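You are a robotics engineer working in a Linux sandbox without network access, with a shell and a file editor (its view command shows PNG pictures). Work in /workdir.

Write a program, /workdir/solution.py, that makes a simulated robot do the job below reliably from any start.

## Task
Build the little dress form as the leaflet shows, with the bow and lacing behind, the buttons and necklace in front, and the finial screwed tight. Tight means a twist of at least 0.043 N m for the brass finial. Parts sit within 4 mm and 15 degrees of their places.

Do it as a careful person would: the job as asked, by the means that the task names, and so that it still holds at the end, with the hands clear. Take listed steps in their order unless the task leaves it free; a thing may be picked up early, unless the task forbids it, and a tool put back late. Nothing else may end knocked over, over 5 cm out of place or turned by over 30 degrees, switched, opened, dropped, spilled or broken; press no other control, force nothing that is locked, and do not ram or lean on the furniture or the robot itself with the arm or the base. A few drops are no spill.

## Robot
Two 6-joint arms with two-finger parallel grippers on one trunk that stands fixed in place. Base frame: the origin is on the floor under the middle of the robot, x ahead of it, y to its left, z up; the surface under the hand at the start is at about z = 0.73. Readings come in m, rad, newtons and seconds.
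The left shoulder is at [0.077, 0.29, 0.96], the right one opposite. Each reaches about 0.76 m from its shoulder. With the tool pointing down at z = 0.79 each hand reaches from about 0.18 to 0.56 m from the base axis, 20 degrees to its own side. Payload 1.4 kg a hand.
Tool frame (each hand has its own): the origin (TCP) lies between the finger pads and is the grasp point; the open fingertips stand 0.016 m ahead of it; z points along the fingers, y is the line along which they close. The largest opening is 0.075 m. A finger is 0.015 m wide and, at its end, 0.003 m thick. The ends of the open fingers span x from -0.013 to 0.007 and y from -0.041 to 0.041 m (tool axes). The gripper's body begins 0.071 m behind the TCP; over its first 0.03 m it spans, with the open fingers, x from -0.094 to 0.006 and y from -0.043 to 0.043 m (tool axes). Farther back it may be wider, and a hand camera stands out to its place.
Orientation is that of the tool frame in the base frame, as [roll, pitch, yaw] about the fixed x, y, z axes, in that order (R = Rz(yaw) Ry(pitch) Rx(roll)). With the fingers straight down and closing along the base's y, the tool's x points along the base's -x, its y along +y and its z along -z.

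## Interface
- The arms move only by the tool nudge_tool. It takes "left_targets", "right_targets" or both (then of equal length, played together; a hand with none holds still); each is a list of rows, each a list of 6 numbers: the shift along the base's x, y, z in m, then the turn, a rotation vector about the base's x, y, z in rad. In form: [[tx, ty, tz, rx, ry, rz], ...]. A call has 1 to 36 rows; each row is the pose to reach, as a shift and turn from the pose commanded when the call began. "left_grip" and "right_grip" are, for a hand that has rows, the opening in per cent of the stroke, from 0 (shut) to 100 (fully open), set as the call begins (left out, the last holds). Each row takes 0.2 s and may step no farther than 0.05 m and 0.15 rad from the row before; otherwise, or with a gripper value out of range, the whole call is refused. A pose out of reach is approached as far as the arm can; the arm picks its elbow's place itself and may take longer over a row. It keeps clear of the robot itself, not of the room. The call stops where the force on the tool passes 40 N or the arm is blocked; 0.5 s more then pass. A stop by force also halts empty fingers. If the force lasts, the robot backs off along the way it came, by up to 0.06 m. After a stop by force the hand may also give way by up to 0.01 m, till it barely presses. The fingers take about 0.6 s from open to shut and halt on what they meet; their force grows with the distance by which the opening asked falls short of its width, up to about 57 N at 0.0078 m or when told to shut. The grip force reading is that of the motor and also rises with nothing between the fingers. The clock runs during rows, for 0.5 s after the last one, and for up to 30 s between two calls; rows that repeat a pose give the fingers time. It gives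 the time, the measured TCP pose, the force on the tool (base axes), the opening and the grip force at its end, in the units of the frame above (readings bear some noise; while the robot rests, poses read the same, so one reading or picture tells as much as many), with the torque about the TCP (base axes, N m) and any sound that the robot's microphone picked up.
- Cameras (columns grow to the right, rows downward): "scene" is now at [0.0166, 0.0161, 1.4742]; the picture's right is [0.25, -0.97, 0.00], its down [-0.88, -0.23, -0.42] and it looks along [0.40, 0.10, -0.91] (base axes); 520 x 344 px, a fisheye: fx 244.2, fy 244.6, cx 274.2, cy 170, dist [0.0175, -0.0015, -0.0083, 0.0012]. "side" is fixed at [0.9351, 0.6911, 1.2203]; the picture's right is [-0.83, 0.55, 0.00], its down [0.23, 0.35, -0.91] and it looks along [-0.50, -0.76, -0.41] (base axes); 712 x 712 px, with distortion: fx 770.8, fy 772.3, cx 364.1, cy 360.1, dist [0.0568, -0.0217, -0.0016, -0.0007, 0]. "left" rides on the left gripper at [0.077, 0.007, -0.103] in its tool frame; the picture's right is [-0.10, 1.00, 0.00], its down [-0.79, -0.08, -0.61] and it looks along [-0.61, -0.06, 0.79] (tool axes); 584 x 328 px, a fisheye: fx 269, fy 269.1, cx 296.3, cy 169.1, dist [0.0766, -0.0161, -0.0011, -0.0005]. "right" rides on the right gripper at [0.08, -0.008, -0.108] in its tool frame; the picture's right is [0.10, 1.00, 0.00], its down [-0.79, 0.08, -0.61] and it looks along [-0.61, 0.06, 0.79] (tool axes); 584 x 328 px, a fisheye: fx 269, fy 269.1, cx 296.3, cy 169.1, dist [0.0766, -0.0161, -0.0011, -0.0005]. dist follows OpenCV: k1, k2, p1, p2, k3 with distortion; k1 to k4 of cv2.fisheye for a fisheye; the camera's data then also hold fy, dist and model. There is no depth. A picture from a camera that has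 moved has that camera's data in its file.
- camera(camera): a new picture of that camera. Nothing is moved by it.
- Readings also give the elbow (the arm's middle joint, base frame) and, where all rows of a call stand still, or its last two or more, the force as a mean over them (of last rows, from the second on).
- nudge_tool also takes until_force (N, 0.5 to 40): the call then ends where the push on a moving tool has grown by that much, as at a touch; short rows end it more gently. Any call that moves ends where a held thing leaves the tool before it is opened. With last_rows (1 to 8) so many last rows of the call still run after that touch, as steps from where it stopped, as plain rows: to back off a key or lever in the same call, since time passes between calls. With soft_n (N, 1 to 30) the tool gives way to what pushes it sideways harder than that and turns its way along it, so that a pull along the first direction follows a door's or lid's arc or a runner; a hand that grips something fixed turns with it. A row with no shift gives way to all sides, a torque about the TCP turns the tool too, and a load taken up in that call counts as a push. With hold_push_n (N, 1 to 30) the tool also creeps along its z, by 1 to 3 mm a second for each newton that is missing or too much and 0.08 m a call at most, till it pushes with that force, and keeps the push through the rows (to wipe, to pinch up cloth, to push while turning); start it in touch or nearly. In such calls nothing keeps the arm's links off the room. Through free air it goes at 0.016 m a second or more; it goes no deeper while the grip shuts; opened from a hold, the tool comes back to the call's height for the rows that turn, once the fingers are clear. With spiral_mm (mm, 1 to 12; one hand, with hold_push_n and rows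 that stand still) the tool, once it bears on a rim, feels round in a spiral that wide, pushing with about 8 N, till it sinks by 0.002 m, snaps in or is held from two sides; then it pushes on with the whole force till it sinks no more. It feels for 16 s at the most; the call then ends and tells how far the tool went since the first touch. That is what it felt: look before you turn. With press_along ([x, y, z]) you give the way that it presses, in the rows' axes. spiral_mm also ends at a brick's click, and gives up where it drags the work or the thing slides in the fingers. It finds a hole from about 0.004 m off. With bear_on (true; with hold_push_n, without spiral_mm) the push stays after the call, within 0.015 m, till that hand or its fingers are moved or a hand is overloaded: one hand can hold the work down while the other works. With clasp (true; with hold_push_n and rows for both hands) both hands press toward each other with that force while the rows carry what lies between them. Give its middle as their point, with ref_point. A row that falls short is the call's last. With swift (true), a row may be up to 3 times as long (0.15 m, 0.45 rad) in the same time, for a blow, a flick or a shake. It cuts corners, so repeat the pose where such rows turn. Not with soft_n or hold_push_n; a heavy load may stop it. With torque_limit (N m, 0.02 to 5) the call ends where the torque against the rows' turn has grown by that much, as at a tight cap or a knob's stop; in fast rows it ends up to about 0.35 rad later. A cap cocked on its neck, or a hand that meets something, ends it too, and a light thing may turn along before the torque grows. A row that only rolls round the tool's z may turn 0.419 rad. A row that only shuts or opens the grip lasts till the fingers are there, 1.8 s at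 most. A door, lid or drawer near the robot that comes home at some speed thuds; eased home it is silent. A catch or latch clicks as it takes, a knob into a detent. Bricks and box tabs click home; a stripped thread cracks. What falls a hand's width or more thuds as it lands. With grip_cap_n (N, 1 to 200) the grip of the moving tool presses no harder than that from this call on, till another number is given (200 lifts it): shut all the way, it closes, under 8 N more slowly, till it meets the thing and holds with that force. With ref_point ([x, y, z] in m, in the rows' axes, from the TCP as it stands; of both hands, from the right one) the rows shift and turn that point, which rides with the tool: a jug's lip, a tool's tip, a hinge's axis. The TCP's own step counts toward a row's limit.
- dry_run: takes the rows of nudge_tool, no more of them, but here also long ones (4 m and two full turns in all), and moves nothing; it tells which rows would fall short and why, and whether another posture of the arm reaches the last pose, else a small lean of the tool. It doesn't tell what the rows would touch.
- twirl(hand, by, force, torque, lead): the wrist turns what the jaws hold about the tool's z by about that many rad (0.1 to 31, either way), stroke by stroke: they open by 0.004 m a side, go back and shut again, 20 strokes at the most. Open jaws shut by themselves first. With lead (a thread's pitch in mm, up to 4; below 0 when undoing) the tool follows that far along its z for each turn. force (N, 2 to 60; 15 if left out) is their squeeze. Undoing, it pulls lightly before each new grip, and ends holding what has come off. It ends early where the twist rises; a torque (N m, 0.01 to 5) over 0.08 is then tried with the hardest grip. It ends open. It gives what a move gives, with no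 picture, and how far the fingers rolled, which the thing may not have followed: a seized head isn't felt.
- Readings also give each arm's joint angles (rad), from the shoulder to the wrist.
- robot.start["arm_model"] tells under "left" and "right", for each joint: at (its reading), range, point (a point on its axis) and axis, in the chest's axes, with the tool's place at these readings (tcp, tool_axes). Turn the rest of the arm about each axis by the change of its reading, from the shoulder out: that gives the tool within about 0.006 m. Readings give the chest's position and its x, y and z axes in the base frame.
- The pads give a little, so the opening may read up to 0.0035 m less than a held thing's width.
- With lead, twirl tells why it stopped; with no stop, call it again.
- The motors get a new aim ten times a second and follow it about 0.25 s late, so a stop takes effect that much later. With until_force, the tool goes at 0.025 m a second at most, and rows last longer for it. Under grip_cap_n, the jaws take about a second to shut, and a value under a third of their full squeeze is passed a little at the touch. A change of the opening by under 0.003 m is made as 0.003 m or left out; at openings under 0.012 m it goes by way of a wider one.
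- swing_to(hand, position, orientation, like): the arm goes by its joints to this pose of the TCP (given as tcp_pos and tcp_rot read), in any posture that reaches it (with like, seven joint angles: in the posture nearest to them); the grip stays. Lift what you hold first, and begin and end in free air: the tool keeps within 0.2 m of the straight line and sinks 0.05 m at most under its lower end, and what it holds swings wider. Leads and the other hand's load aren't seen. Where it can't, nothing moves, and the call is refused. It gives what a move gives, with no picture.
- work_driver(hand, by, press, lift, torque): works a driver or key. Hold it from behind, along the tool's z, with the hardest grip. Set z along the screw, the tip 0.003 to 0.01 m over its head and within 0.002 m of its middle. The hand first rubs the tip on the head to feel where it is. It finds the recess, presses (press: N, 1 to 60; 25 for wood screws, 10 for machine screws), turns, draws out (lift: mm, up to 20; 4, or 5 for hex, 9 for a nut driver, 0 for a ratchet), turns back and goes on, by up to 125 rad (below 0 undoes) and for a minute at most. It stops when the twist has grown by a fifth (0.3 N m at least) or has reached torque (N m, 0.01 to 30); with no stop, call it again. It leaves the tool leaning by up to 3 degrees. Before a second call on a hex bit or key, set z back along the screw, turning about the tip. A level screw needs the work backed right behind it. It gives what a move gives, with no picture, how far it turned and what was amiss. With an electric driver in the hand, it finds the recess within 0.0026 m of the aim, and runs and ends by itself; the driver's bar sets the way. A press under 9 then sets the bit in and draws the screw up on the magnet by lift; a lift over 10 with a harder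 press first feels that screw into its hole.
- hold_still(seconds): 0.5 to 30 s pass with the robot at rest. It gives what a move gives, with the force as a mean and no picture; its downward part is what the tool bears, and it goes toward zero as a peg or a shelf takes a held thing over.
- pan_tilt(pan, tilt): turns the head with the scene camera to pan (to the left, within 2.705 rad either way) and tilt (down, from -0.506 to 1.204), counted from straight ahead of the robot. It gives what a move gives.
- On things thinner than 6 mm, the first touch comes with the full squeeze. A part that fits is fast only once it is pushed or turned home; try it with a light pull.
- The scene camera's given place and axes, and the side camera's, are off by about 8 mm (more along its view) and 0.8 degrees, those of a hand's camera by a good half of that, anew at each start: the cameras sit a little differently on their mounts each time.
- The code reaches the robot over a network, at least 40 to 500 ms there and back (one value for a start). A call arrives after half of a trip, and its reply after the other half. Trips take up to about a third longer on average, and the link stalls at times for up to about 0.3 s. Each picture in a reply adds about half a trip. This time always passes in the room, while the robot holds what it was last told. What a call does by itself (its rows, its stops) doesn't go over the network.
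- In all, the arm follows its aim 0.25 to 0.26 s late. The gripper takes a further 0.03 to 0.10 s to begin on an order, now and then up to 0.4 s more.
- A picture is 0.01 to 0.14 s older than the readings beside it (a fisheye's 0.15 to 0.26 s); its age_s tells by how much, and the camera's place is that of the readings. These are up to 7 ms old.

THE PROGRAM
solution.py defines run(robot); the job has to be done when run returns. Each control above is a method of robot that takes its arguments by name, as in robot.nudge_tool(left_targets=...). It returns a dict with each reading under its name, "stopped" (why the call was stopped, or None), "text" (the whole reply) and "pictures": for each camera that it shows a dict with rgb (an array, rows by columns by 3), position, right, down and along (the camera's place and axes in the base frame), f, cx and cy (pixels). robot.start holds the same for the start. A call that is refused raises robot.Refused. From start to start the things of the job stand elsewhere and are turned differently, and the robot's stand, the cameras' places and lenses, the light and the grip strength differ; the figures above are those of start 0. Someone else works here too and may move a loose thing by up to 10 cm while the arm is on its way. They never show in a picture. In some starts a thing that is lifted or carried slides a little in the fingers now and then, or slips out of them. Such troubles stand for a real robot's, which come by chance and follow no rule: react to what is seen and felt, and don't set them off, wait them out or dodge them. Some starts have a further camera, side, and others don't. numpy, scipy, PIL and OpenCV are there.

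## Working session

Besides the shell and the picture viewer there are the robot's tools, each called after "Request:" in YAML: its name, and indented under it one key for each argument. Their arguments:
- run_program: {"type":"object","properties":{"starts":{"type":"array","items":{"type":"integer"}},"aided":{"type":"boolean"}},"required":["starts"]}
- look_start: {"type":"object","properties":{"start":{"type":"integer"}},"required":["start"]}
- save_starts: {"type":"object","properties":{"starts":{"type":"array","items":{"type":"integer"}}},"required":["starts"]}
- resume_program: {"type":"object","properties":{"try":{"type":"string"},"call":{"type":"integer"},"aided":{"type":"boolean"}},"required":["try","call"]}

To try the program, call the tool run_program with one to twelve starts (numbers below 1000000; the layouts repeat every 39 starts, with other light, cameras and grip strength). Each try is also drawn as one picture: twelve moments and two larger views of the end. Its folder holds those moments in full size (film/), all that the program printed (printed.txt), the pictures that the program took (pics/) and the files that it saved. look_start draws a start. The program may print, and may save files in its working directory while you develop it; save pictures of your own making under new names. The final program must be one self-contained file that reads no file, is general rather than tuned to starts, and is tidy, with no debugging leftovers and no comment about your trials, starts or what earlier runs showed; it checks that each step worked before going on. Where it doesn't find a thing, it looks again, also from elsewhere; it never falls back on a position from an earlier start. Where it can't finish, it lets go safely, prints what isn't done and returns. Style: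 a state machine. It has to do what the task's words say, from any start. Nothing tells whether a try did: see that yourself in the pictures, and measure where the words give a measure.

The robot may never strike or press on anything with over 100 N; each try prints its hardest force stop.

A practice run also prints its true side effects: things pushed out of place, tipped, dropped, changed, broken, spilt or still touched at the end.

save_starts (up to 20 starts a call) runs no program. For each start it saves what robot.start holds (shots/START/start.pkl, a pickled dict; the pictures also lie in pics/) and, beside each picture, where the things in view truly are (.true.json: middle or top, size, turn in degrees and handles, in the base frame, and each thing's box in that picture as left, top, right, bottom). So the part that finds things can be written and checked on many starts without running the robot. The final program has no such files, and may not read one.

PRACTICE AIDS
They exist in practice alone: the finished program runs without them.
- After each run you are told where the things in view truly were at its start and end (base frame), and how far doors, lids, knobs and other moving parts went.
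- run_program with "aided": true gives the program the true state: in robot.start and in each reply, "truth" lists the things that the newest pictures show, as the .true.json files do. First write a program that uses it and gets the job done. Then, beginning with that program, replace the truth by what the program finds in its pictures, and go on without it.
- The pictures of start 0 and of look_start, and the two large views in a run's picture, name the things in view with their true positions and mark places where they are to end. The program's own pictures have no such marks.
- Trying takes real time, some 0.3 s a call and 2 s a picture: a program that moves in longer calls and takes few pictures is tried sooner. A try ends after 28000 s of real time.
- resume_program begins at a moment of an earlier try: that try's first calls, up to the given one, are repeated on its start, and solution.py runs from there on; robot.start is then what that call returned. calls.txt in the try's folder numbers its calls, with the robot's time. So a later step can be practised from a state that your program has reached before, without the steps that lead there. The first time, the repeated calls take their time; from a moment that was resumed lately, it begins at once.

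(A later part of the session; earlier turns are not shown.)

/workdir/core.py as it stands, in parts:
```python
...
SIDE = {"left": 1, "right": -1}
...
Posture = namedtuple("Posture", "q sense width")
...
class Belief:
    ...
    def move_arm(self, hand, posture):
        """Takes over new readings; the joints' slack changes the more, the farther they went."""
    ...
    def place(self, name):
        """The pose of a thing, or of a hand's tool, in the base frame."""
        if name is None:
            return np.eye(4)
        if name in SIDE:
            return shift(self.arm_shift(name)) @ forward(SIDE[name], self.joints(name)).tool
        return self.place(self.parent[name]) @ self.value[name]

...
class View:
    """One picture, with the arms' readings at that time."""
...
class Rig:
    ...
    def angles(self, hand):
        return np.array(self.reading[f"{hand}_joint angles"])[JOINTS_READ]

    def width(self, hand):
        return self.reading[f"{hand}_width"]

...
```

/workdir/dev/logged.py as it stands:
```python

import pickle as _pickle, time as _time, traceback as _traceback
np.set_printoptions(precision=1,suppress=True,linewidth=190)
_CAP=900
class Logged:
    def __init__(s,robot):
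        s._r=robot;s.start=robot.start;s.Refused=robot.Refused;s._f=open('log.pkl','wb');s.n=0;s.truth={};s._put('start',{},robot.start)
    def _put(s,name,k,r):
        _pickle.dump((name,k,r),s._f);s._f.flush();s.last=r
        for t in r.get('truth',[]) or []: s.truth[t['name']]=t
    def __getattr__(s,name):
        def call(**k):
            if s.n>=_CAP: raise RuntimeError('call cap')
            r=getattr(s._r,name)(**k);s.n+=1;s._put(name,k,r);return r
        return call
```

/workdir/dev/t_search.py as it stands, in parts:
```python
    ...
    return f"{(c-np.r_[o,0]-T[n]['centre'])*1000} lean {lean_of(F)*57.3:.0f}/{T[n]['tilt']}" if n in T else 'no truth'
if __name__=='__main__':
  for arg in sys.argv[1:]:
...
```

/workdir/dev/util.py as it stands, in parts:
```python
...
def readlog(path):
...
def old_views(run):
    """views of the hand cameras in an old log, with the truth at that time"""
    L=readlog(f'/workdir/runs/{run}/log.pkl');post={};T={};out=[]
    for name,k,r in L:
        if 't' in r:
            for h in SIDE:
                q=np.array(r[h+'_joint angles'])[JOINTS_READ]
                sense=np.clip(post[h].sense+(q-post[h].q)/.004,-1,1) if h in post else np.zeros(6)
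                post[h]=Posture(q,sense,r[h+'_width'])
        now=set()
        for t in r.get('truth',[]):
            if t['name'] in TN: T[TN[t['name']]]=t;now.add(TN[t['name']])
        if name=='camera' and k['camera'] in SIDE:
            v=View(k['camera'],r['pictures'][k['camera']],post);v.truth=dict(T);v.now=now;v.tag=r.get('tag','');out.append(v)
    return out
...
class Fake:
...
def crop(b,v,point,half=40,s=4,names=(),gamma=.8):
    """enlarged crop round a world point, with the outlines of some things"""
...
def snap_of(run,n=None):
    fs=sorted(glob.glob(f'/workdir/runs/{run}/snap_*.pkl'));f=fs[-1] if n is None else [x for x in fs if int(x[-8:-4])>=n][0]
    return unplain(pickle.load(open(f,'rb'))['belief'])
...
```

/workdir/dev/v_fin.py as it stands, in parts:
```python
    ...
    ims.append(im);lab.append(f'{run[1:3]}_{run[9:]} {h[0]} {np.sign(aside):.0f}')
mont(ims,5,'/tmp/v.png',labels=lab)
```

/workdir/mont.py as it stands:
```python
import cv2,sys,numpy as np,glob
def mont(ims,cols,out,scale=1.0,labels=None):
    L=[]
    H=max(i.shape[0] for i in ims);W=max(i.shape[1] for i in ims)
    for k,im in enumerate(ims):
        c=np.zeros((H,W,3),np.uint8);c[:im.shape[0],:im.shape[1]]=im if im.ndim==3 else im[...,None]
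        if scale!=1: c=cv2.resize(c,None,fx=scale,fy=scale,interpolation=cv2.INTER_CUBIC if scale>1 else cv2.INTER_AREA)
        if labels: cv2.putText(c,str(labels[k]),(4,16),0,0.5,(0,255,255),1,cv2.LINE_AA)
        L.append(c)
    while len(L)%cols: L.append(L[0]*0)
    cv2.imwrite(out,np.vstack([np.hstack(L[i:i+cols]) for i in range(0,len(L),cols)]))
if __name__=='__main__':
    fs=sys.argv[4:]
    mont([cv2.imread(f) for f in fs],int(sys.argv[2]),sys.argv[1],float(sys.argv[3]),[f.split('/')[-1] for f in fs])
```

```bash
cd /workdir/dev && export OMP_NUM_THREADS=1 && cat > v_pics.py <<'EOF'
from util import *
def pics(run,calls,centre=None,half=70,s=3):
    L=readlog(f'/workdir/runs/{run}/log.pkl');out=[];b=snap_of(run,0)
    rig=Rig(Fake(L[0][2]));ks=sorted(int(x[-8:-4]) for x in glob.glob(f'/workdir/runs/{run}/snap_*.pkl'))
    for i in calls:
        n,k,r=L[i]
        if n!='camera': continue
        b=snap_of(run,max([x for x in ks if x<=i] or ks[:1]));R=[x[2] for x in L[:i+1] if 't' in x[2]][-1];rig.reading=R
        for h in SIDE: b.move_arm(h,Posture(rig.angles(h),np.zeros(6),rig.width(h)))
        v=View(k['camera'],r['pictures'][k['camera']],b.posture)
        im=crop(b,v,b.place('foot')[:3,3]+(0,0,.04) if centre is None else np.array(centre),half,s,gamma=.7);cv2.putText(im,str(i),(5,20),0,.6,(255,255,255),2);out.append(im)
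    return out
def sheet(ims,cols=4):
    ims=ims+[0*ims[0]]*(-len(ims)%cols);cv2.imwrite('/tmp/v.png',np.vstack([np.hstack(ims[i:i+cols]) for i in range(0,len(ims),cols)]))
if __name__=='__main__':
    ims=[]
    for a in sys.argv[1:]:
        run,lo,hi,*c=a.split(':');ims+=pics(run,range(int(lo),int(hi)+1),[float(x) for x in c] or None,80,2)[:8 if len(sys.argv)>2 else 16]
    sheet(ims)
EOF
python3 v_pics.py 034_start60:119:134 034_start61:298:313
```

```text
(no output)
```

View /tmp/v.png

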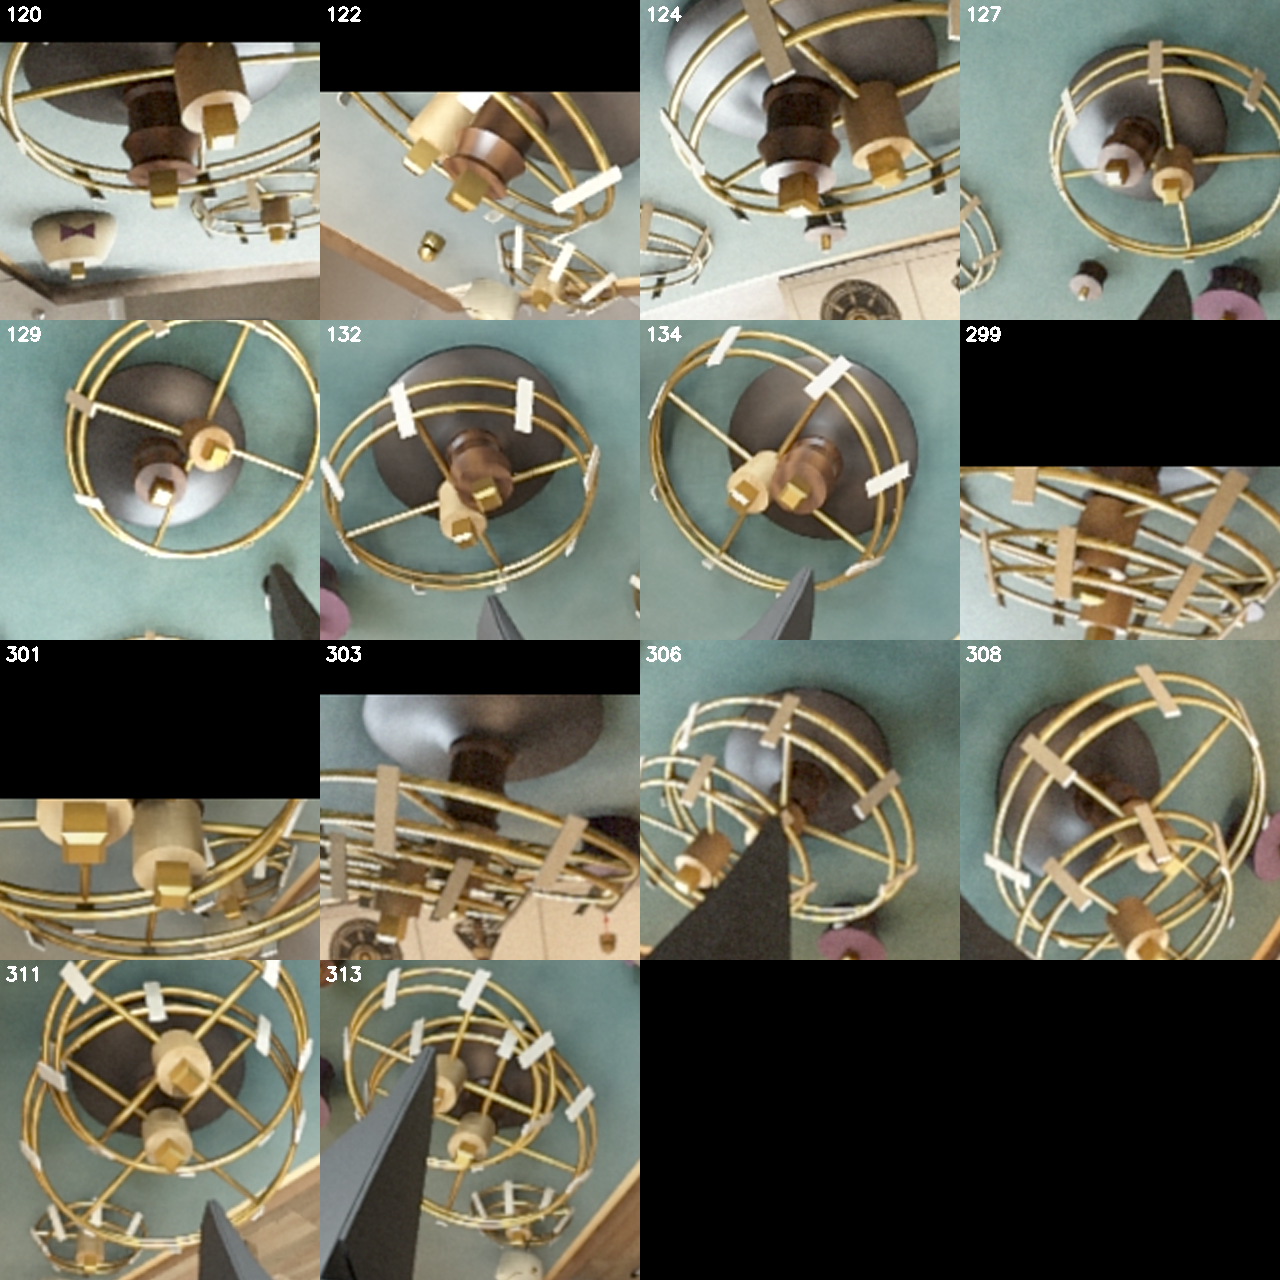

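```bash
cd /workdir && wc -l src/*.py && cat dev/build.sh && cat dev/x_full.py
```

```text
   113 src/10_geometry.py
   118 src/20_kinematics.py
   132 src/30_shapes.py
    34 src/32_tables.py
    38 src/34_parts.py
   173 src/40_belief.py
   403 src/50_vision.py
   286 src/55_search.py
   177 src/60_room.py
   149 src/70_rig.py
    87 src/75_views.py
   293 src/80_plans.py
   384 src/85_handling.py
   231 src/88_finial.py
   196 src/90_builder.py
  2814 total
#!/bin/bash
# build.sh [tail ...]: core.py from src; with tails also a logging solution.py
cd /workdir; cat src/*.py > core.py
if [ $# -gt 0 ]; then (cd dev; cat ../core.py logged.py "$@") > solution.py; fi
import sys as _sys
_TN={'cast foot':'foot','turned column':'column','large skirt hoop':'large hoop','middle skirt hoop':'middle hoop','small skirt hoop':'small hoop','hip block':'hip','corset block':'corset','bust block':'bust','neck piece':'neck','brass finial':'finial','teal project board':'board'}
_OFF={'hip':-.005,'corset':.0026,'bust':.0033}
_SNAP=None
_run=run;_D={};_T0=_time.time()
def _note(*a):
    f=_D.setdefault('f',None) or _D.__setitem__('f',open('notes.txt','w')) or _D['f']
    r=_D['robot'];print(f"[{r.n} t{_D['rig'].reading['t']:.0f} c{_time.process_time():.0f}]",*a,file=f,flush=True)
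def _plain(b): return dict(b.__dict__,posture={h:tuple(p) for h,p in b.posture.items()})
def _truth_errors(b,r):
    T={_TN[t['name']]:t for t in r.last.get('truth',[]) or [] if t['name'] in _TN};o=[]
    for n in b.parts():
        if n in T and (b.parent[n]!='board' or n==_D.get('name') or n=='foot'):
            t=T[n];F=b.place(n);h=HEIGHT[n]+(0 if n=='finial' else .008 if n=='neck' else .011)
            c=carry(F,np.array([0,-_OFF.get(n,0),h/2]));e=(c-np.array(t['centre']))*1000
            y=wrap(np.degrees(yaw_of(F))-t['yaw'],360 if n in FACED else 90)
            o.append(f"{n[:3]}({e[0]:.1f},{e[1]:.1f},{e[2]:.1f}|{y:.0f}|{lean_of(F)*57.3:.0f}/{t['tilt']})")
    return ' '.join(o[:1]+o[1:][-3:])
def _wrap(owner,name,after=None,before=None):
    f=getattr(owner,name)
    def g(*a,**k):
        if before: before(*a,**k)
        x=f(*a,**k)
        if after: after(x,*a,**k)
        return x
    setattr(owner,name,g)
def _looked(v,rig,hand,skip=()):
    b=rig.belief;want=[n for n in v.seen if n in (hand,'board',_D.get('name')) or (n in ORDER and b.parent[n]!='board')]
    bad=[n for n in v.seen if n not in want and v.seen[n].support<.5 and v.seen[n].points>25]
    _note('look',hand[0],' '.join(f'{n[:3]}:{v.seen[n].support:.2f}/{v.seen[n].closeness:.2f}/{v.seen[n].points}' for n in want[:2]+want[2:][-3:]+bad),'||',_truth_errors(b,_D['robot']))
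    _pickle.dump((_D['robot'].n,hand,_plain(b)),_D['bf']);_D['bf'].flush()
def _state(name):
    def before(s):
        m=s.move;extra=''
        if name=='fetch':
            _D['name']=m.hold.name;T=s.belief.place(m.hold.name)@m.turn@m.grasp
            extra=f"{m.hold.name} {m.hand} ease {m.ease:.2f} tilt {np.degrees(np.arctan2(-T[2,0],-T[2,2])):.0f} skew {np.degrees(wrap(yaw_of(m.turn),np.pi/2)):.0f} "+('seat' if m.spot is None else f'spot {m.spot[:2,3]*1000} lean {lean_of(m.spot)*57.3:.0f}')
        if name=='recover': extra=str(s.setback)+' @'+' < '.join(f'{x.name}:{x.lineno}' for x in _traceback.extract_tb(s.setback.__traceback__)[:0:-1])
        _note('STATE',name,extra)
        if name=='decide' and not any(s.belief.held(h) for h in SIDE):
            _pickle.dump(dict(belief=_plain(s.belief),aims=s.rig.aims,tight=s.tight,last_places=s.last_places,turns=s.turns,start=_D['start']),open(f"snap_{_D['robot'].n:04d}.pkl",'wb'))
    return before
def _hooks():
    me=_sys.modules[__name__] if __name__ in _sys.modules else None
    G=type('G',(),{'__getattr__':lambda s,k:globals()[k],'__setattr__':lambda s,k,v:globals().__setitem__(k,v)})()
    _wrap(Rig,'look',_looked)
    _wrap(Rig,'glide',lambda x,rig,hand,*tools,**k:_note('glide',hand[0],'miss',miss_of(rig.belief,hand,tools[-1])*1000,gap(tools[-1],rig.belief.place(hand))[3:]*57.3))
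    _wrap(Rig,'travel',lambda x,rig,hand,goal,*a,**k:_note('travel',hand[0],'off',(rig.belief.joints(hand)-goal)*57.3))
    _wrap(Rig,'grip',lambda x,rig,hand,o:_note('grip',hand[0],f'{o*1000:.0f} -> {rig.width(hand)*1000:.1f}'))
    _wrap(G,'read_twist',lambda x,rig,*a:_note('twist unclear') if x is None else _note('twist',x*57.3,f'wind {wind_up(x)*57.3:.1f} thread {thread_left(rig.belief)*1000:.1f}',[(t['name'][:3],t['yaw']) for t in _D['robot'].last.get('truth',[]) or [] if 'hoop' in t['name'] or 'bust' in t['name'] or 'foot' in t['name'] or 'neck' in t['name']],_truth_errors(rig.belief,_D['robot'])))
    _wrap(G,'socket_yaw',lambda x,*a:_note('socket',x[0]*57.3,x[1]))
    _wrap(G,'watch',lambda x,*a,**k:_note('watch',x))
    _wrap(G,'find_on_form',lambda x,*a,**k:_note('find_on_form',x))
    _wrap(Search,'find',lambda x,S,*a,**k:_note('found',' '.join(f'{n[:3]}:{max(g.score for g in S.log if g.name==n):.2f}'+('' if n in S.belief.value else '(MISSING)') for n in ORDER if any(g.name==n for g in S.log))))
    _wrap(G,'calibrate',lambda x,*a,**k:_note('calibrate',x))
    for n in ('find_board','survey','search','decide','fetch','stage','put_aside','fit','take_finial','screw','inspect','straighten','recover','examine','finish'): _wrap(Builder,n,before=_state(n))
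_DROPS={60:{'large hoop':[.9],'middle hoop':[.6],'small hoop':[.8],'bust':[.7,.85]},
 61:{'column':[.85],'middle hoop':[.85],'small hoop':[.55],'bust':[None,.6,.8],'neck':[.8]},
 64:{'hip':[None,.7],'corset':[.8],'bust':[None,.9,.5]},
 66:{'large hoop':[.65],'hip':[.85],'corset':[.6],'bust':[.75,.65]},
 68:{'bust':[.5,.8,None,.7],'neck':[.6],'finial':[.85]},
 69:{'finial':[.5],'bust':[None,.65,.95],'corset':[.9],'neck':[.95]}}
_STOP_AT_SCREW=True
def _drops():
    import os
    todo={n:list(x) for n,x in _DROPS.get(int(os.getcwd().split('start')[-1].split('_')[0]),{}).items()};follow=Rig.follow
    def f(rig,hand,path,speeds,opening=None,rest=1):
        name=rig.belief.held(hand)
        to_seat=any(x.name=='line_up' for x in _traceback.extract_stack())
        if not todo.get(name) or len(path)<30 or np.ndim(speeds)==0: return follow(rig,hand,path,speeds,opening,rest)
        if todo[name][0] is None or (not to_seat and todo[name][0]>.55):
            if todo[name][0] is None: todo[name].pop(0)
            return follow(rig,hand,path,speeds,opening,rest)
        k=min(max(int(todo[name].pop(0)*len(path)),3),len(path)-4)
        follow(rig,hand,path[:k],speeds[:k],None,0);_note('DROP',name,(rig.belief.place(name)[:3,3]-rig.belief.place('foot')[:3,3])*1000)
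        follow(rig,hand,path[k:k+4],speeds[k:k+4],rig.width(hand)+.008,0);rig.grip(hand,0.)
        raise Setback('the arm stopped: a held thing left the tool')
    Rig.follow=f
    if _STOP_AT_SCREW: Builder.screw=lambda s:s.sweep.let_go() or s.sweep.leave()
def run(robot):
    if _DROPS: _drops()
    robot=_D['robot']=Logged(robot);_D['bf']=open('beliefs.pkl','wb');_hooks()
    _D['start']=robot.start;snap=_pickle.load(open(_SNAP,'rb')) if _SNAP else None
    if snap: now=robot.start;robot.start=_D['start']=dict(now,pictures=snap['start']['pictures'])
    builder=Builder(robot);_D['rig']=rig=builder.rig
    if snap:
        robot.start=snap['start'];rig.blank=Rig(robot).blank
        rig.belief.__dict__=dict(snap['belief'],posture={h:Posture(*p) for h,p in snap['belief']['posture'].items()})
        rig.aims=snap['aims'];builder.tight=snap['tight'];builder.last_places=snap['last_places'];builder.turns=snap.get('turns',0);builder.tumbled=True;builder.find_board=builder.decide
    try: builder.run()
    except Exception: _traceback.print_exc(file=_sys.stdout)
    import resource;_note('END rss',resource.getrusage(resource.RUSAGE_SELF).ru_maxrss//1024,'wall',round(_time.time()-_T0))
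```

```bash
cd /workdir && cat src/90_builder.py src/85_handling.py
```

```text
# ---------------------------------------------------------------------------------------
# The state machine.
# ---------------------------------------------------------------------------------------

MOST_STEPS, MOST_SETBACKS, MOST_SURVEYS, MOST_RETRIES, MOST_TURNS, MOST_SETTLINGS = 180, 25, 4, 2, 10, 3
SETBACKS_A_SURVEY = 5


class Builder:
    """Each state takes one step, checks it and returns the next state; None ends the job."""

    def __init__(self, robot):
        self.robot, self.rig = robot, Rig(robot)
        self.belief = self.rig.belief
        self.move = self.sweep = self.setback = None
        self.last_places = []
        self.setbacks = self.surveys = self.retries = self.settlings = 0
        self.tumbled, self.tight, self.turns = False, False, 0.0

    def run(self):
        state = self.find_board
        for _ in range(MOST_STEPS):
            try:
                state = state()
            except Setback as setback:
                print(f"Setback: {setback}.")
                self.setback, self.setbacks = setback, self.setbacks + 1
                state = self.recover if self.setbacks <= MOST_SETBACKS else None
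            if state is None:
                break
        self.finish()

    def find_board(self):
        rig, belief = self.rig, self.belief
        for pan, tilt in ((-0.15, 1.0), (0.25, 1.1), (-0.4, 0.85)):
            self.robot.pan_tilt(pan=pan, tilt=tilt)
            if find_board(belief, rig.picture("scene")) or "board" in belief.value:
                for hand in SIDE:
                    rig.park(hand)
                    rig.grip(hand, STROKE)
                if find_board(belief, rig.picture("scene")):
                    return self.survey
        print("The board can't be found.")
        return None

    def survey(self):
        """Looks over the whole board, which also shows the arms' errors."""
        if self.surveys == MOST_SURVEYS:
            print("Not found: " + ", ".join(name for name in ORDER if name not in self.belief.value) + ".")
            return None
        self.surveys += 1
        views = survey(self.rig, work_top(self.belief, 0.03), 10)
        if calibrate(self.belief, views) < SUPPORT_NEEDED and not self.belief.parts():
            return self.find_board
        return self.take_in(views)

    def search(self):
        """Looks for a missing part round the place where it was last."""
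        points = work_top(self.belief, 0.02)
        points = points[length((points - self.last_places.pop())[:, :2]) < 0.13]
        return self.take_in(survey(self.rig, points, 4))

    def take_in(self, views):
        belief = self.belief
        forget_unseen(belief, views)
        had_foot = "foot" in belief.value
        Search(belief, views).find(self.tumbled, 0.5 - 0.05 * max(self.surveys - 1, 0))
        self.tumbled = True
        for view in views:
            track(belief, view)
        if "foot" in belief.value and not had_foot:
            foot = belief.value["foot"]
            belief.value["foot"] = foot @ spin(wrap(yaw_of(foot), np.pi / 2) - yaw_of(foot))
        return self.examine if self.surveys > 1 else self.decide

    def decide(self):
        belief = self.belief
        whole = len(belief.parts()) == len(ORDER)
        if len(free_hands(belief)) < len(SIDE):
            self.retries += 1
            return self.fit if whole and self.move.spot is None and self.retries <= MOST_RETRIES else self.put_aside
        if not whole:
            return self.search if self.last_places else self.survey
        self.surveys, self.last_places = 0, []
        if is_built(belief, "finial"):
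            return self.inspect if self.tight else self.take_finial
        self.move = next_move(belief, self.rig.random)
        if self.move is None:
            raise Lost(ORDER[len(built(belief))], "is out of reach as it seems to lie")
        return self.fetch

    def fetch(self):
        self.retries = 0
        pick(self.rig, self.move)
        return self.fit if self.move.spot is None else self.stage

    def stage(self):
        put_down(self.rig, self.move)
        return self.decide

    def put_aside(self):
        """Frees the hand of a part that can't go on the way it is held."""
        spot = spot_aside(self.belief, self.move.hand, self.move.hold, self.last_places, self.rig.random)
        if spot is None:
            raise Setback(f"there is no place for the {self.move.hold.name}")
        self.move = self.move._replace(spot=spot)
        return self.stage()

    def fit(self):
        hand, name, lenient = self.move.hand, self.move.hold.name, self.retries == MOST_RETRIES
        if name == "neck":
            show_socket(self.rig, hand)
        if not turn_for_seat(self.belief, hand, name):
            return self.put_aside
        if name == "finial":
            self.sweep, self.turns = start_thread(self.rig, hand, lenient), 0.0
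            return self.screw
        fit(self.rig, hand, lenient)
        return self.decide

    def take_finial(self):
        self.sweep = Sweep(self.rig)
        self.sweep.come(0.0)
        self.sweep.take(0.0)
        return self.screw

    def screw(self):
        self.turns += self.sweep.span / (2 * np.pi)
        left = min(THREAD_LENGTH - PITCH * self.turns, thread_left(self.belief) - 0.25 * MM)
        self.tight = stroke(self.sweep, careful=left < 0.45 * MM)
        if self.tight or self.turns > MOST_TURNS:
            self.sweep.leave()
            return self.inspect
        self.sweep.take(0.0)
        return self.screw

    def inspect(self):
        """Looks with both hands whether the form stands straight and untwisted."""
        rig, belief = self.rig, self.belief
        self.sweep = Sweep(rig)
        self.sweep.hover(0.0)
        if read_twist(rig, OTHER[self.sweep.hand]) is None:
            raise Setback("the hoops can't be made out")
        look_at(rig, "finial", [self.sweep.hand])
        return self.straighten if faults_of(belief, 3 * MM) and self.settlings < MOST_SETTLINGS else None

    def straighten(self):
        settle(self.sweep, yaw_of(invert(self.belief.place("foot")) @ self.belief.place("neck")))
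        self.settlings += 1
        return self.inspect

    def recover(self):
        """Forgets what is no longer known after a setback, and gets the hands clear."""
        rig, belief = self.rig, self.belief
        lost = {self.setback.name} if isinstance(self.setback, Lost) else set()
        lost |= {belief.held(hand) for hand in SIDE if belief.held(hand) and not rig.holds(hand)}
        for name in lost:
            self.last_places.append(belief.place(name)[:3, 3])
            belief.forget(name)
        for hand in SIDE:
            back_off(rig, hand, LIFT if lost else TRAVEL_GAP)
        for hand in free_hands(belief):
            rig.park(hand, make_way=False)
        if lost:
            foot = belief.place("foot")[:3, 3] if "foot" in belief.value else np.inf
            return self.examine if length((self.last_places[-1] - foot)[:2]) < 0.03 else self.decide
        if self.setbacks % SETBACKS_A_SURVEY or len(free_hands(belief)) < len(SIDE):
            return self.decide
        loosen_form(belief, 4)
        return self.survey

    def examine(self):
        """Looks whether the next part, if it is missing, is on the form after all."""
        name = next(iter(empty_seats(self.belief)), None)
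        if name is None or not find_on_form(self.rig, name):
            return self.decide
        check_home(self.belief, name)
        return self.examine

    def finish(self):
        """Puts down what is still held, takes the hands clear and says what isn't done."""
        belief = self.belief
        steps = [self.put_aside] * (len(free_hands(belief)) < len(SIDE))
        steps += [lambda hand=hand: self.rig.park(hand) for hand in SIDE if "board" in belief.value]
        for step in steps:
            try:
                step()
            except Setback as setback:
                print(f"Setback: {setback}.")
        undone = [f"the {name} isn't fitted" for name in ORDER[1:] if not is_built(belief, name)]
        undone = undone or faults_of(belief, 4 * MM) + ["the finial isn't tight"] * (not self.tight)
        print("Not done: " + "; ".join(undone) + "." if undone else "The dress form is built.")


def run(robot):
    Builder(robot).run()
# ---------------------------------------------------------------------------------------
# Picking a part up, putting it down, and fitting it on the form.
# ---------------------------------------------------------------------------------------

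# Turns of a part that make it look much the same from afar.
LOOK_ALIKES = {name: [spin(np.pi)] for name in FACED} | {
    "column": [spin(-30 * DEG), spin(30 * DEG)], "finial": [shift(HEIGHT["finial"] * UP) @ spin(np.pi, (1, 0, 0))]}
SEATED = sigmas(0.4, 0.15, 0.4, 30)
THREAD_LENGTH = 6 * MM


class Lost(Setback):
    """A part has to be looked for again."""

    def __init__(self, name, why="isn't where it was expected"):
        super().__init__(f"the {name} {why}")
        self.name = name


def is_seen(name, views):
    return any(name in view.seen and view.seen[name].support > 0.6 for view in views)


def least_support(name, views):
    """How well the least sure of the views that should show a part bears its pose out."""
    return min((view.seen[name].support for view in views if name in view.seen and view.seen[name].points > 14),
               default=1.0)


def allow_slide(belief, name, factor):
    belief.loosen(name, factor * np.array([MM, 0, MM, 0.3 * DEG, 2.5 * DEG, 0.3 * DEG]), GRIP_POINT)


def home_of(belief, name):
    """The pose of a built part on the one below it, if it sits right."""
    return raised(spin(yaw_of(belief.value[name])), HEIGHT[below(name)])


def loosen_form(belief, factor):
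    """Allows for the built parts having shifted within their play; it takes more to shift the foot."""
    for name in built(belief)[:len(ORDER) - 1]:
        sigma = factor * sigmas(0.03, 0, 0, 0.03) if name == "foot" else sigmas(0.1, 0, 0.15, 0.7)
        belief.loosen(name, factor * sigma)


def release_form(belief):
    """A form that is let go stands straight again under its own weight."""
    for name in built(belief)[1:]:
        belief.fade(name, home_of(belief, name), np.array([0.7, 0.7, 1.0, 0.4, 0.4, 1.0]))
    loosen_form(belief, 1.0)


def fit_again(belief, name, views):
    """Fits a part anew with more doubt if a view doesn't bear it out; keeps what fits better."""
    for factor in (4, 10):
        before = least_support(name, views)
        if before > 0.6:
            return
        trial, names = belief.copy(), [name]
        if belief.parent[name] in SIDE:
            allow_slide(trial, name, factor)
        elif belief.parent[name] in ORDER:
            loosen_form(trial, factor)
            names = built(belief)
        else:
            trial.loosen(name, factor * sigmas(1, 0, 0, 0 if name == "neck" else 1.5))
        again = [copy.copy(view) for view in views]
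        for view in again:
            view.seen = view.seen | fit_edges(trial, view, names)
        if least_support(name, again) > max(before + 0.15, 0.7):
            belief.restore(trial)
            views[:] = again


def confirm(belief, name, views):
    """Makes sure that at least one of some views shows a part, and that all agree with the loads."""
    for each in dict.fromkeys([name, *filter(None, (belief.held(view.hand) for view in views))]):
        fit_again(belief, each, views)
    if not is_seen(name, views):
        raise Lost(name)
    return views


def look_at(rig, name, eyes):
    return confirm(rig.belief, name, [rig.look(hand) for hand in eyes])


def reconsider(belief, name, view):
    """Takes another pose for a loose part if a close view bears it out clearly better."""
    def refitted(turn):
        trial = belief.copy()
        trial.put(name, belief.value[name] @ turn, sigmas(2.5, 1.5, 6, 0 if name == "neck" else 8), "board")
        seen = fit_edges(trial, view, [name])
        return seen[name].closeness if name in seen else 0.0, trial

    if name not in view.seen:
        return False
    now, (closeness, trial) = view.seen[name], refitted(np.eye(4))
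    best = trial if now.support < 0.75 and closeness > max(now.closeness + 0.1, 0.45) else None
    least = max(now.closeness, closeness, 0.35) + 0.14
    for turn in LOOK_ALIKES.get(name, []) if name != "finial" or is_lying(belief.value[name]) else []:
        closeness, trial = refitted(turn)
        if closeness > least:
            best, least = trial, closeness
    if best:
        belief.restore(best)
    return best is not None


def miss_of(belief, hand, tool):
    """By how much the grip point is off where it would be at a tool pose."""
    return carry(belief.place(hand), GRIP_POINT) - carry(tool, GRIP_POINT)


def make_way(rig, hand, tool):
    """Parks the other arm unless it is well clear of this one working at a tool pose."""
    belief = rig.belief
    own = placed_balls(belief, hand, belief.solve(hand, raised(tool, LIFT / 2)))
    if not (ball_gap(own[:, :3], placed_balls(belief, OTHER[hand])) - own[:, 3]).min() > 0.07:
        rig.park(OTHER[hand])


def close_on(rig, hand, hold):
    """Shuts the fingers on a part; on a round body gently at first, lest it shoot out of them."""
    least, most = hold.widths
    for opening in [0.0] if hold.kind == BY_PEG else [least - 1 * MM, 0.0]:
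        rig.grip(hand, opening)
        if not least < rig.width(hand) < most:
            let_go(rig, hand, hold)
            raise Setback(f"the fingers missed the {hold.name}")


def let_go(rig, hand, hold):
    rig.grip(hand, hold.opening)
    if rig.width(hand) < hold.opening - 4 * MM:
        rig.grip(hand, hold.opening)


def back_off(rig, hand, margin):
    """Opens a hand that shouldn't hold anything, and lifts it if something is within the margin."""
    belief = rig.belief
    if not belief.held(hand) and (rig.holds(hand) or rig.width(hand) < 0.02):
        rig.grip(hand, max(rig.width(hand) + 12 * MM, 0.03))
    room, above = Room(belief, hand), raised(belief.place(hand), LIFT)
    now = room.gaps(belief.joints(hand))
    if now < margin and room.fits(above, 0.0)[1] > min(now, TRAVEL_GAP):
        rig.glide(hand, above)


def pick(rig, move):
    """Takes a part and lifts it."""
    belief, hold, name, hand = rig.belief, move.hold, move.hold.name, move.hand

    def tool(distance=0.0):
        return drawn_back(hold, belief.place(name) @ move.turn @ move.grasp, distance)

    make_way(rig, hand, tool())
    rig.travel(hand, belief.solve(hand, tool(LIFT)), hold.opening)
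    belief.loosen(name, sigmas(1.5, 0, 0, 3))
    for distance in (0.014, 0.0):
        view = rig.look(hand)
        if reconsider(belief, name, view):
            raise Setback(f"the {name} lies otherwise than was thought")
        confirm(belief, name, [view])
        if not work_room(belief, hand, hold).fits(tool(), 0.02)[1] > WORK_GAP - 2 * MM:
            raise Setback(f"the {name} needs another grasp")
        rig.glide(hand, tool(distance))
    for _ in range(3):
        look_at(rig, name, [hand])
        if length(miss_of(belief, hand, tool())) < 1.2 * MM:
            break
        rig.glide(hand, tool())
    close_on(rig, hand, hold)
    clear = shift(way_out(belief, name)) @ belief.place(hand)
    askew = wrap(yaw_of(move.turn), np.pi / 2) / 2 if hold.kind == BY_PEG else 0.0
    belief.put(name, invert(move.grasp) @ spin(-askew), np.zeros(6), hand)
    belief.loosen(name, np.array([1.2 * MM, 0.3 * MM, 1.2 * MM, 0.7 * DEG, 2 * DEG, 0.7 * DEG]), GRIP_POINT)
    belief.loosen_turn(name, abs(askew))
    if hold.kind == ANYHOW:
        belief.loosen_along(name, np.r_[0, 0, 0, 10 * DEG * clear[2, :3]])
    rig.glide(hand, raised(clear, 5 * MM), drawn_back(hold, clear, LIFT), speed=0.012)
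    sees_load(rig, hand, [hand])
    back_off(rig, hand, 0.0)


def sees_load(rig, hand, eyes):
    """Finds out how the held part sits in the fingers, where it may have slid; tells if that shows."""
    belief, name = rig.belief, rig.belief.held(hand)
    if not rig.holds(hand):
        raise Lost(name)
    allow_slide(belief, name, 1.5)
    views = [rig.look(eye) for eye in eyes]
    fit_again(belief, name, views)
    return is_seen(name, views)


def check_load(rig, hand, eyes):
    if not sees_load(rig, hand, eyes):
        raise Setback(f"the {rig.belief.held(hand)} has slid in the fingers")


def put_down(rig, move):
    """Sets the held part on the board, at the move's spot."""
    belief, hold, name, hand = rig.belief, move.hold, move.hold.name, move.hand
    spot = invert(belief.place("board")) @ move.spot

    def tool():
        return belief.place("board") @ spot @ invert(belief.value[name])

    make_way(rig, hand, tool())
    rig.travel(hand, belief.solve(hand, drawn_back(hold, tool(), LIFT)))
    leeway = 0.3 * MM if sees_load(rig, hand, [hand]) else 3 * MM
    rig.glide(hand, raised(tool(), 8 * MM), speed=0.012)
    rig.look(hand)
    rig.glide(hand, raised(tool(), leeway), speed=0.004)
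    let_go(rig, hand, hold)
    if is_lying(spot):
        belief.put(name, spot, sigmas(3, 0.5, 2, 8), "board")
    else:
        rest = shift(spot[:3, 3] * (1, 1, 0)) @ spin(yaw_of(spot))
        belief.put(name, rest, sigmas(1.5 + 10 * lean_of(spot), 0.2, 0.2, 0 if name in ROUND else 3), "board")
    rig.glide(hand, drawn_back(hold, belief.place(hand), LIFT), speed=0.012)
    look_at(rig, name, [hand])


def socket_yaw(belief, view):
    """How the square hole in the neck's underside is turned, and how clearly it shows."""
    along, way = grid(np.linspace(-0.8, 0.8, 5), np.arange(4) * np.pi / 2)
    square = carry(spin(way), np.c_[0 * way + 1, along, 0 * way][:, None])[:, 0]
    x, y = grid(*[np.arange(-10, 10, 0.4) * MM] * 2)
    places = belief.place("neck") @ shift(np.c_[x, y, 0 * x])
    reds = np.log(cv2.GaussianBlur(view.image[..., 0], (0, 0), 0.6) + 5)
    yaws, scores = np.arange(-45, 45, 1.5) * DEG, []
    view.aim(belief)
    for yaw in yaws:
        inner, outer = (sample(reds, view.pixels(carry(places @ spin(yaw), half * MM * square))) for half in (4, 5.9))
        scores.append(((outer - inner).mean(-1) - (outer - inner).std(-1)).max())
    return np.angle(np.sum(np.square(scores) ** 2 * np.exp(4j * yaws))) / 4, np.ptp(scores)


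def show_socket(rig, hand):
    """Holds the neck's underside to the other hand's camera to learn how it is turned."""
    belief, eye = rig.belief, OTHER[hand]
    for _ in range(3):
        x, y, z, swing, tilt = rig.random.uniform(
            (0.25, -0.2, 0.85, -1.7, 1.2), (0.5, 0.2, 1.05, 0.0, 2.0), (1500, 5)).T
        tools = shift(np.c_[x, y, z]) @ tool_turn(SIDE[hand] * swing, tilt)
        rig.park(eye)
        q, gaps = Room(belief, hand).fits(tools, 0.2)
        necks = tools @ belief.value["neck"]
        wanted = unit(arm_base(SIDE[eye]) + [0.3, 0.0, 0.0] - necks[:, :3, 3])
        rig.travel(hand, q[np.argmax(gaps.clip(None, 0.06) * (1 - dot(necks[:, :3, 2], wanted)))])
        neck = belief.place("neck")
        if watch(rig, eye, carry(neck, 6 * MM * np.array([(1, 0, -1), (-1, 0, -1), (0, 1, -1), (0, -1, -1)])),
                 lambda rays: (-rays @ neck[:3, 2]).clip(0) ** 4):
            check_load(rig, hand, [hand])
            yaw, clearness = socket_yaw(belief, rig.picture(eye))
            if clearness > 0.15:
                belief.value["neck"] = belief.value["neck"] @ spin(yaw)
                return
    raise Setback("the neck's socket can't be made out")


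def turn_for_seat(belief, hand, name):
    """Of the held part's like turns, takes the one that is easiest at its seat."""
    turns = turns_by(np.pi / 2) if name == "neck" else STANDING[name].turns
    tools = seat_of(belief, name) @ turns @ invert(belief.value[name])
    ease = ease_of(belief, hand, STANDING[name], tools)
    if name == "finial":
        ease = np.min([np.roll(ease, steps) for steps in range(SWEEP_STEPS[name])], 0)
    belief.value[name] = belief.value[name] @ invert(turns[ease.argmax()])
    return ease.max() > 0


def watch_seat(rig, hand, name):
    """The hands whose cameras see a seat, once the other one has been brought to look at it."""
    belief, seat = rig.belief, seat_of(rig.belief, name)
    tool = seat @ invert(belief.value[name])
    points = carry(seat, np.array([(0, 0, -0.012), (0, 0, 0.0), (0, 0, 0.012 if name in ROUND else 0.035)]))

    def liking(rays):
        past_finger = (1 + rays @ unit(np.cross(tool[:3, 1], UP))) ** 2 if name in ROUND else 1.0
        return past_finger * (0.25 + (rays @ tool[:3, 1]) ** 2) / (1 + ((rays[:, 2] - 0.25) / 0.35) ** 2)

    clear_of = belief.solve(hand, raised(tool, 14 * MM))
    return [hand, OTHER[hand]] if watch(rig, OTHER[hand], points, liking, [clear_of]) else [hand]


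def line_up(rig, hand, lenient):
    """Brings the held part just over the peg or stud that it goes on; gives the cameras in use.

    Unless lenient, a small part has to show well to the other hand's camera too.
    """
    belief, name = rig.belief, rig.belief.held(hand)
    hover = 3.5 * MM + (8 * MM if name == "finial" else PEG_RISE)

    def tool(height):
        return raised(seat_of(belief, name), height) @ invert(belief.value[name])

    make_way(rig, hand, tool(0.0))
    rig.travel(hand, belief.solve(hand, tool(LIFT)))
    eyes = watch_seat(rig, hand, name)
    check_load(rig, hand, eyes)
    for attempt in range(6):
        rig.glide(hand, tool(hover), speed=0.008 if attempt == 0 else 0.003)
        if not rig.holds(hand):
            raise Lost(name)
        allow_slide(belief, name, 0.4)
        views = look_at(rig, below(name), eyes)
        miss = gap(raised(seat_of(belief, name), hover), belief.place(name))
        sure = is_seen(name, views) and (attempt > 2 or least_support(name, views) > 0.6)
        if name in ROUND and not lenient:
            sure = sure and all(name in view.seen and view.seen[name].support > 0.68 for view in views[1:])
        if sure and length(miss[:2]) < (0.7 + 0.15 * attempt) * MM and length(miss[3:]) < 2 * DEG:
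            return eyes
    raise Setback(f"the {name} can't be lined up")


def lower(rig, hand, height):
    """Lowers the held part to a height over its seat, and checks that nothing is in its way."""
    belief, name = rig.belief, rig.belief.held(hand)
    tool = raised(seat_of(belief, name), height) @ invert(belief.value[name])
    rig.glide(hand, tool, speed=0.003)
    if 2 * MM < miss_of(belief, hand, tool)[2] < 4 * MM:
        rig.glide(hand, tool, speed=0.003)
    if miss_of(belief, hand, tool)[2] > 2.5 * MM or not rig.holds(hand):
        raise Setback(f"the {name} doesn't go on")


def fit(rig, hand, lenient):
    """Puts the held part on its peg and checks that it has gone home."""
    belief, name = rig.belief, rig.belief.held(hand)
    eyes = line_up(rig, hand, lenient)
    lower(rig, hand, 6 * MM)
    lower(rig, hand, 0.7 * MM)
    let_go(rig, hand, STANDING[name])
    release_form(belief)
    turn = spin(yaw_of(invert(belief.place(below(name))) @ belief.place(name)))
    belief.put(name, raised(turn, HEIGHT[below(name)]), sigmas(0.6, 1.5, 1.5, 0 if name == "neck" else 2),
               below(name))
    rig.glide(hand, raised(belief.place(hand), LIFT), speed=0.008)
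    look_at(rig, name, eyes)
    check_home(belief, name)


def check_home(belief, name):
    """A part that doesn't sit right down on the one below it counts as loose."""
    home = home_of(belief, name)
    off = gap(home, belief.value[name])
    if off[2] > 2 * MM + THREAD_LENGTH * (name == "finial") or length(off[3:5]) > 5 * DEG:
        belief.hand_over(name, "board")
        raise Setback(f"the {name} hasn't gone home")
    if name == "finial":
        put_on_stud(belief, off[2])
    else:
        belief.pin(name, home, SEATED)


def put_on_stud(belief, thread_left):
    belief.put("finial", shift((HEIGHT["neck"] + thread_left) * UP), sigmas(0, 0.5, 0, 0), "neck")


def find_on_form(rig, name):
    """Looks from several sides for a missing part at or over its seat; tells if it is there."""
    belief, eyes = rig.belief, free_hands(rig.belief)
    points = carry(seat_of(belief, name), np.outer([-0.02, HEIGHT[name] + 0.02], UP))
    for attempt in range(3):
        hand, side = eyes[attempt % len(eyes)], spin(2.1 * attempt)[0, :3]
        watch(rig, hand, points, lambda rays: (1.2 + rays @ side) ** 2 / (1 + ((rays[:, 2] - 0.35) / 0.3) ** 2))
        view, trials = rig.look(hand), []
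        for rise in np.linspace(0, PEG_RISE, 3):
            trial = belief.copy()
            loosen_form(trial, 3)
            trial.put(name, shift((HEIGHT[below(name)] + rise) * UP),
                      sigmas(1 + 200 * rise, 2, 2 + 400 * rise, 0 if name in ROUND else 6), below(name))
            seen = fit_edges(trial, view, built(trial)).get(name)
            if seen and seen.points > 20 and seen.support > 0.7 and seen.closeness > 0.45:
                trials.append((seen.closeness, trial))
        if trials:
            belief.restore(max(trials, key=lambda each: each[0])[1])
            return True
    return False
```

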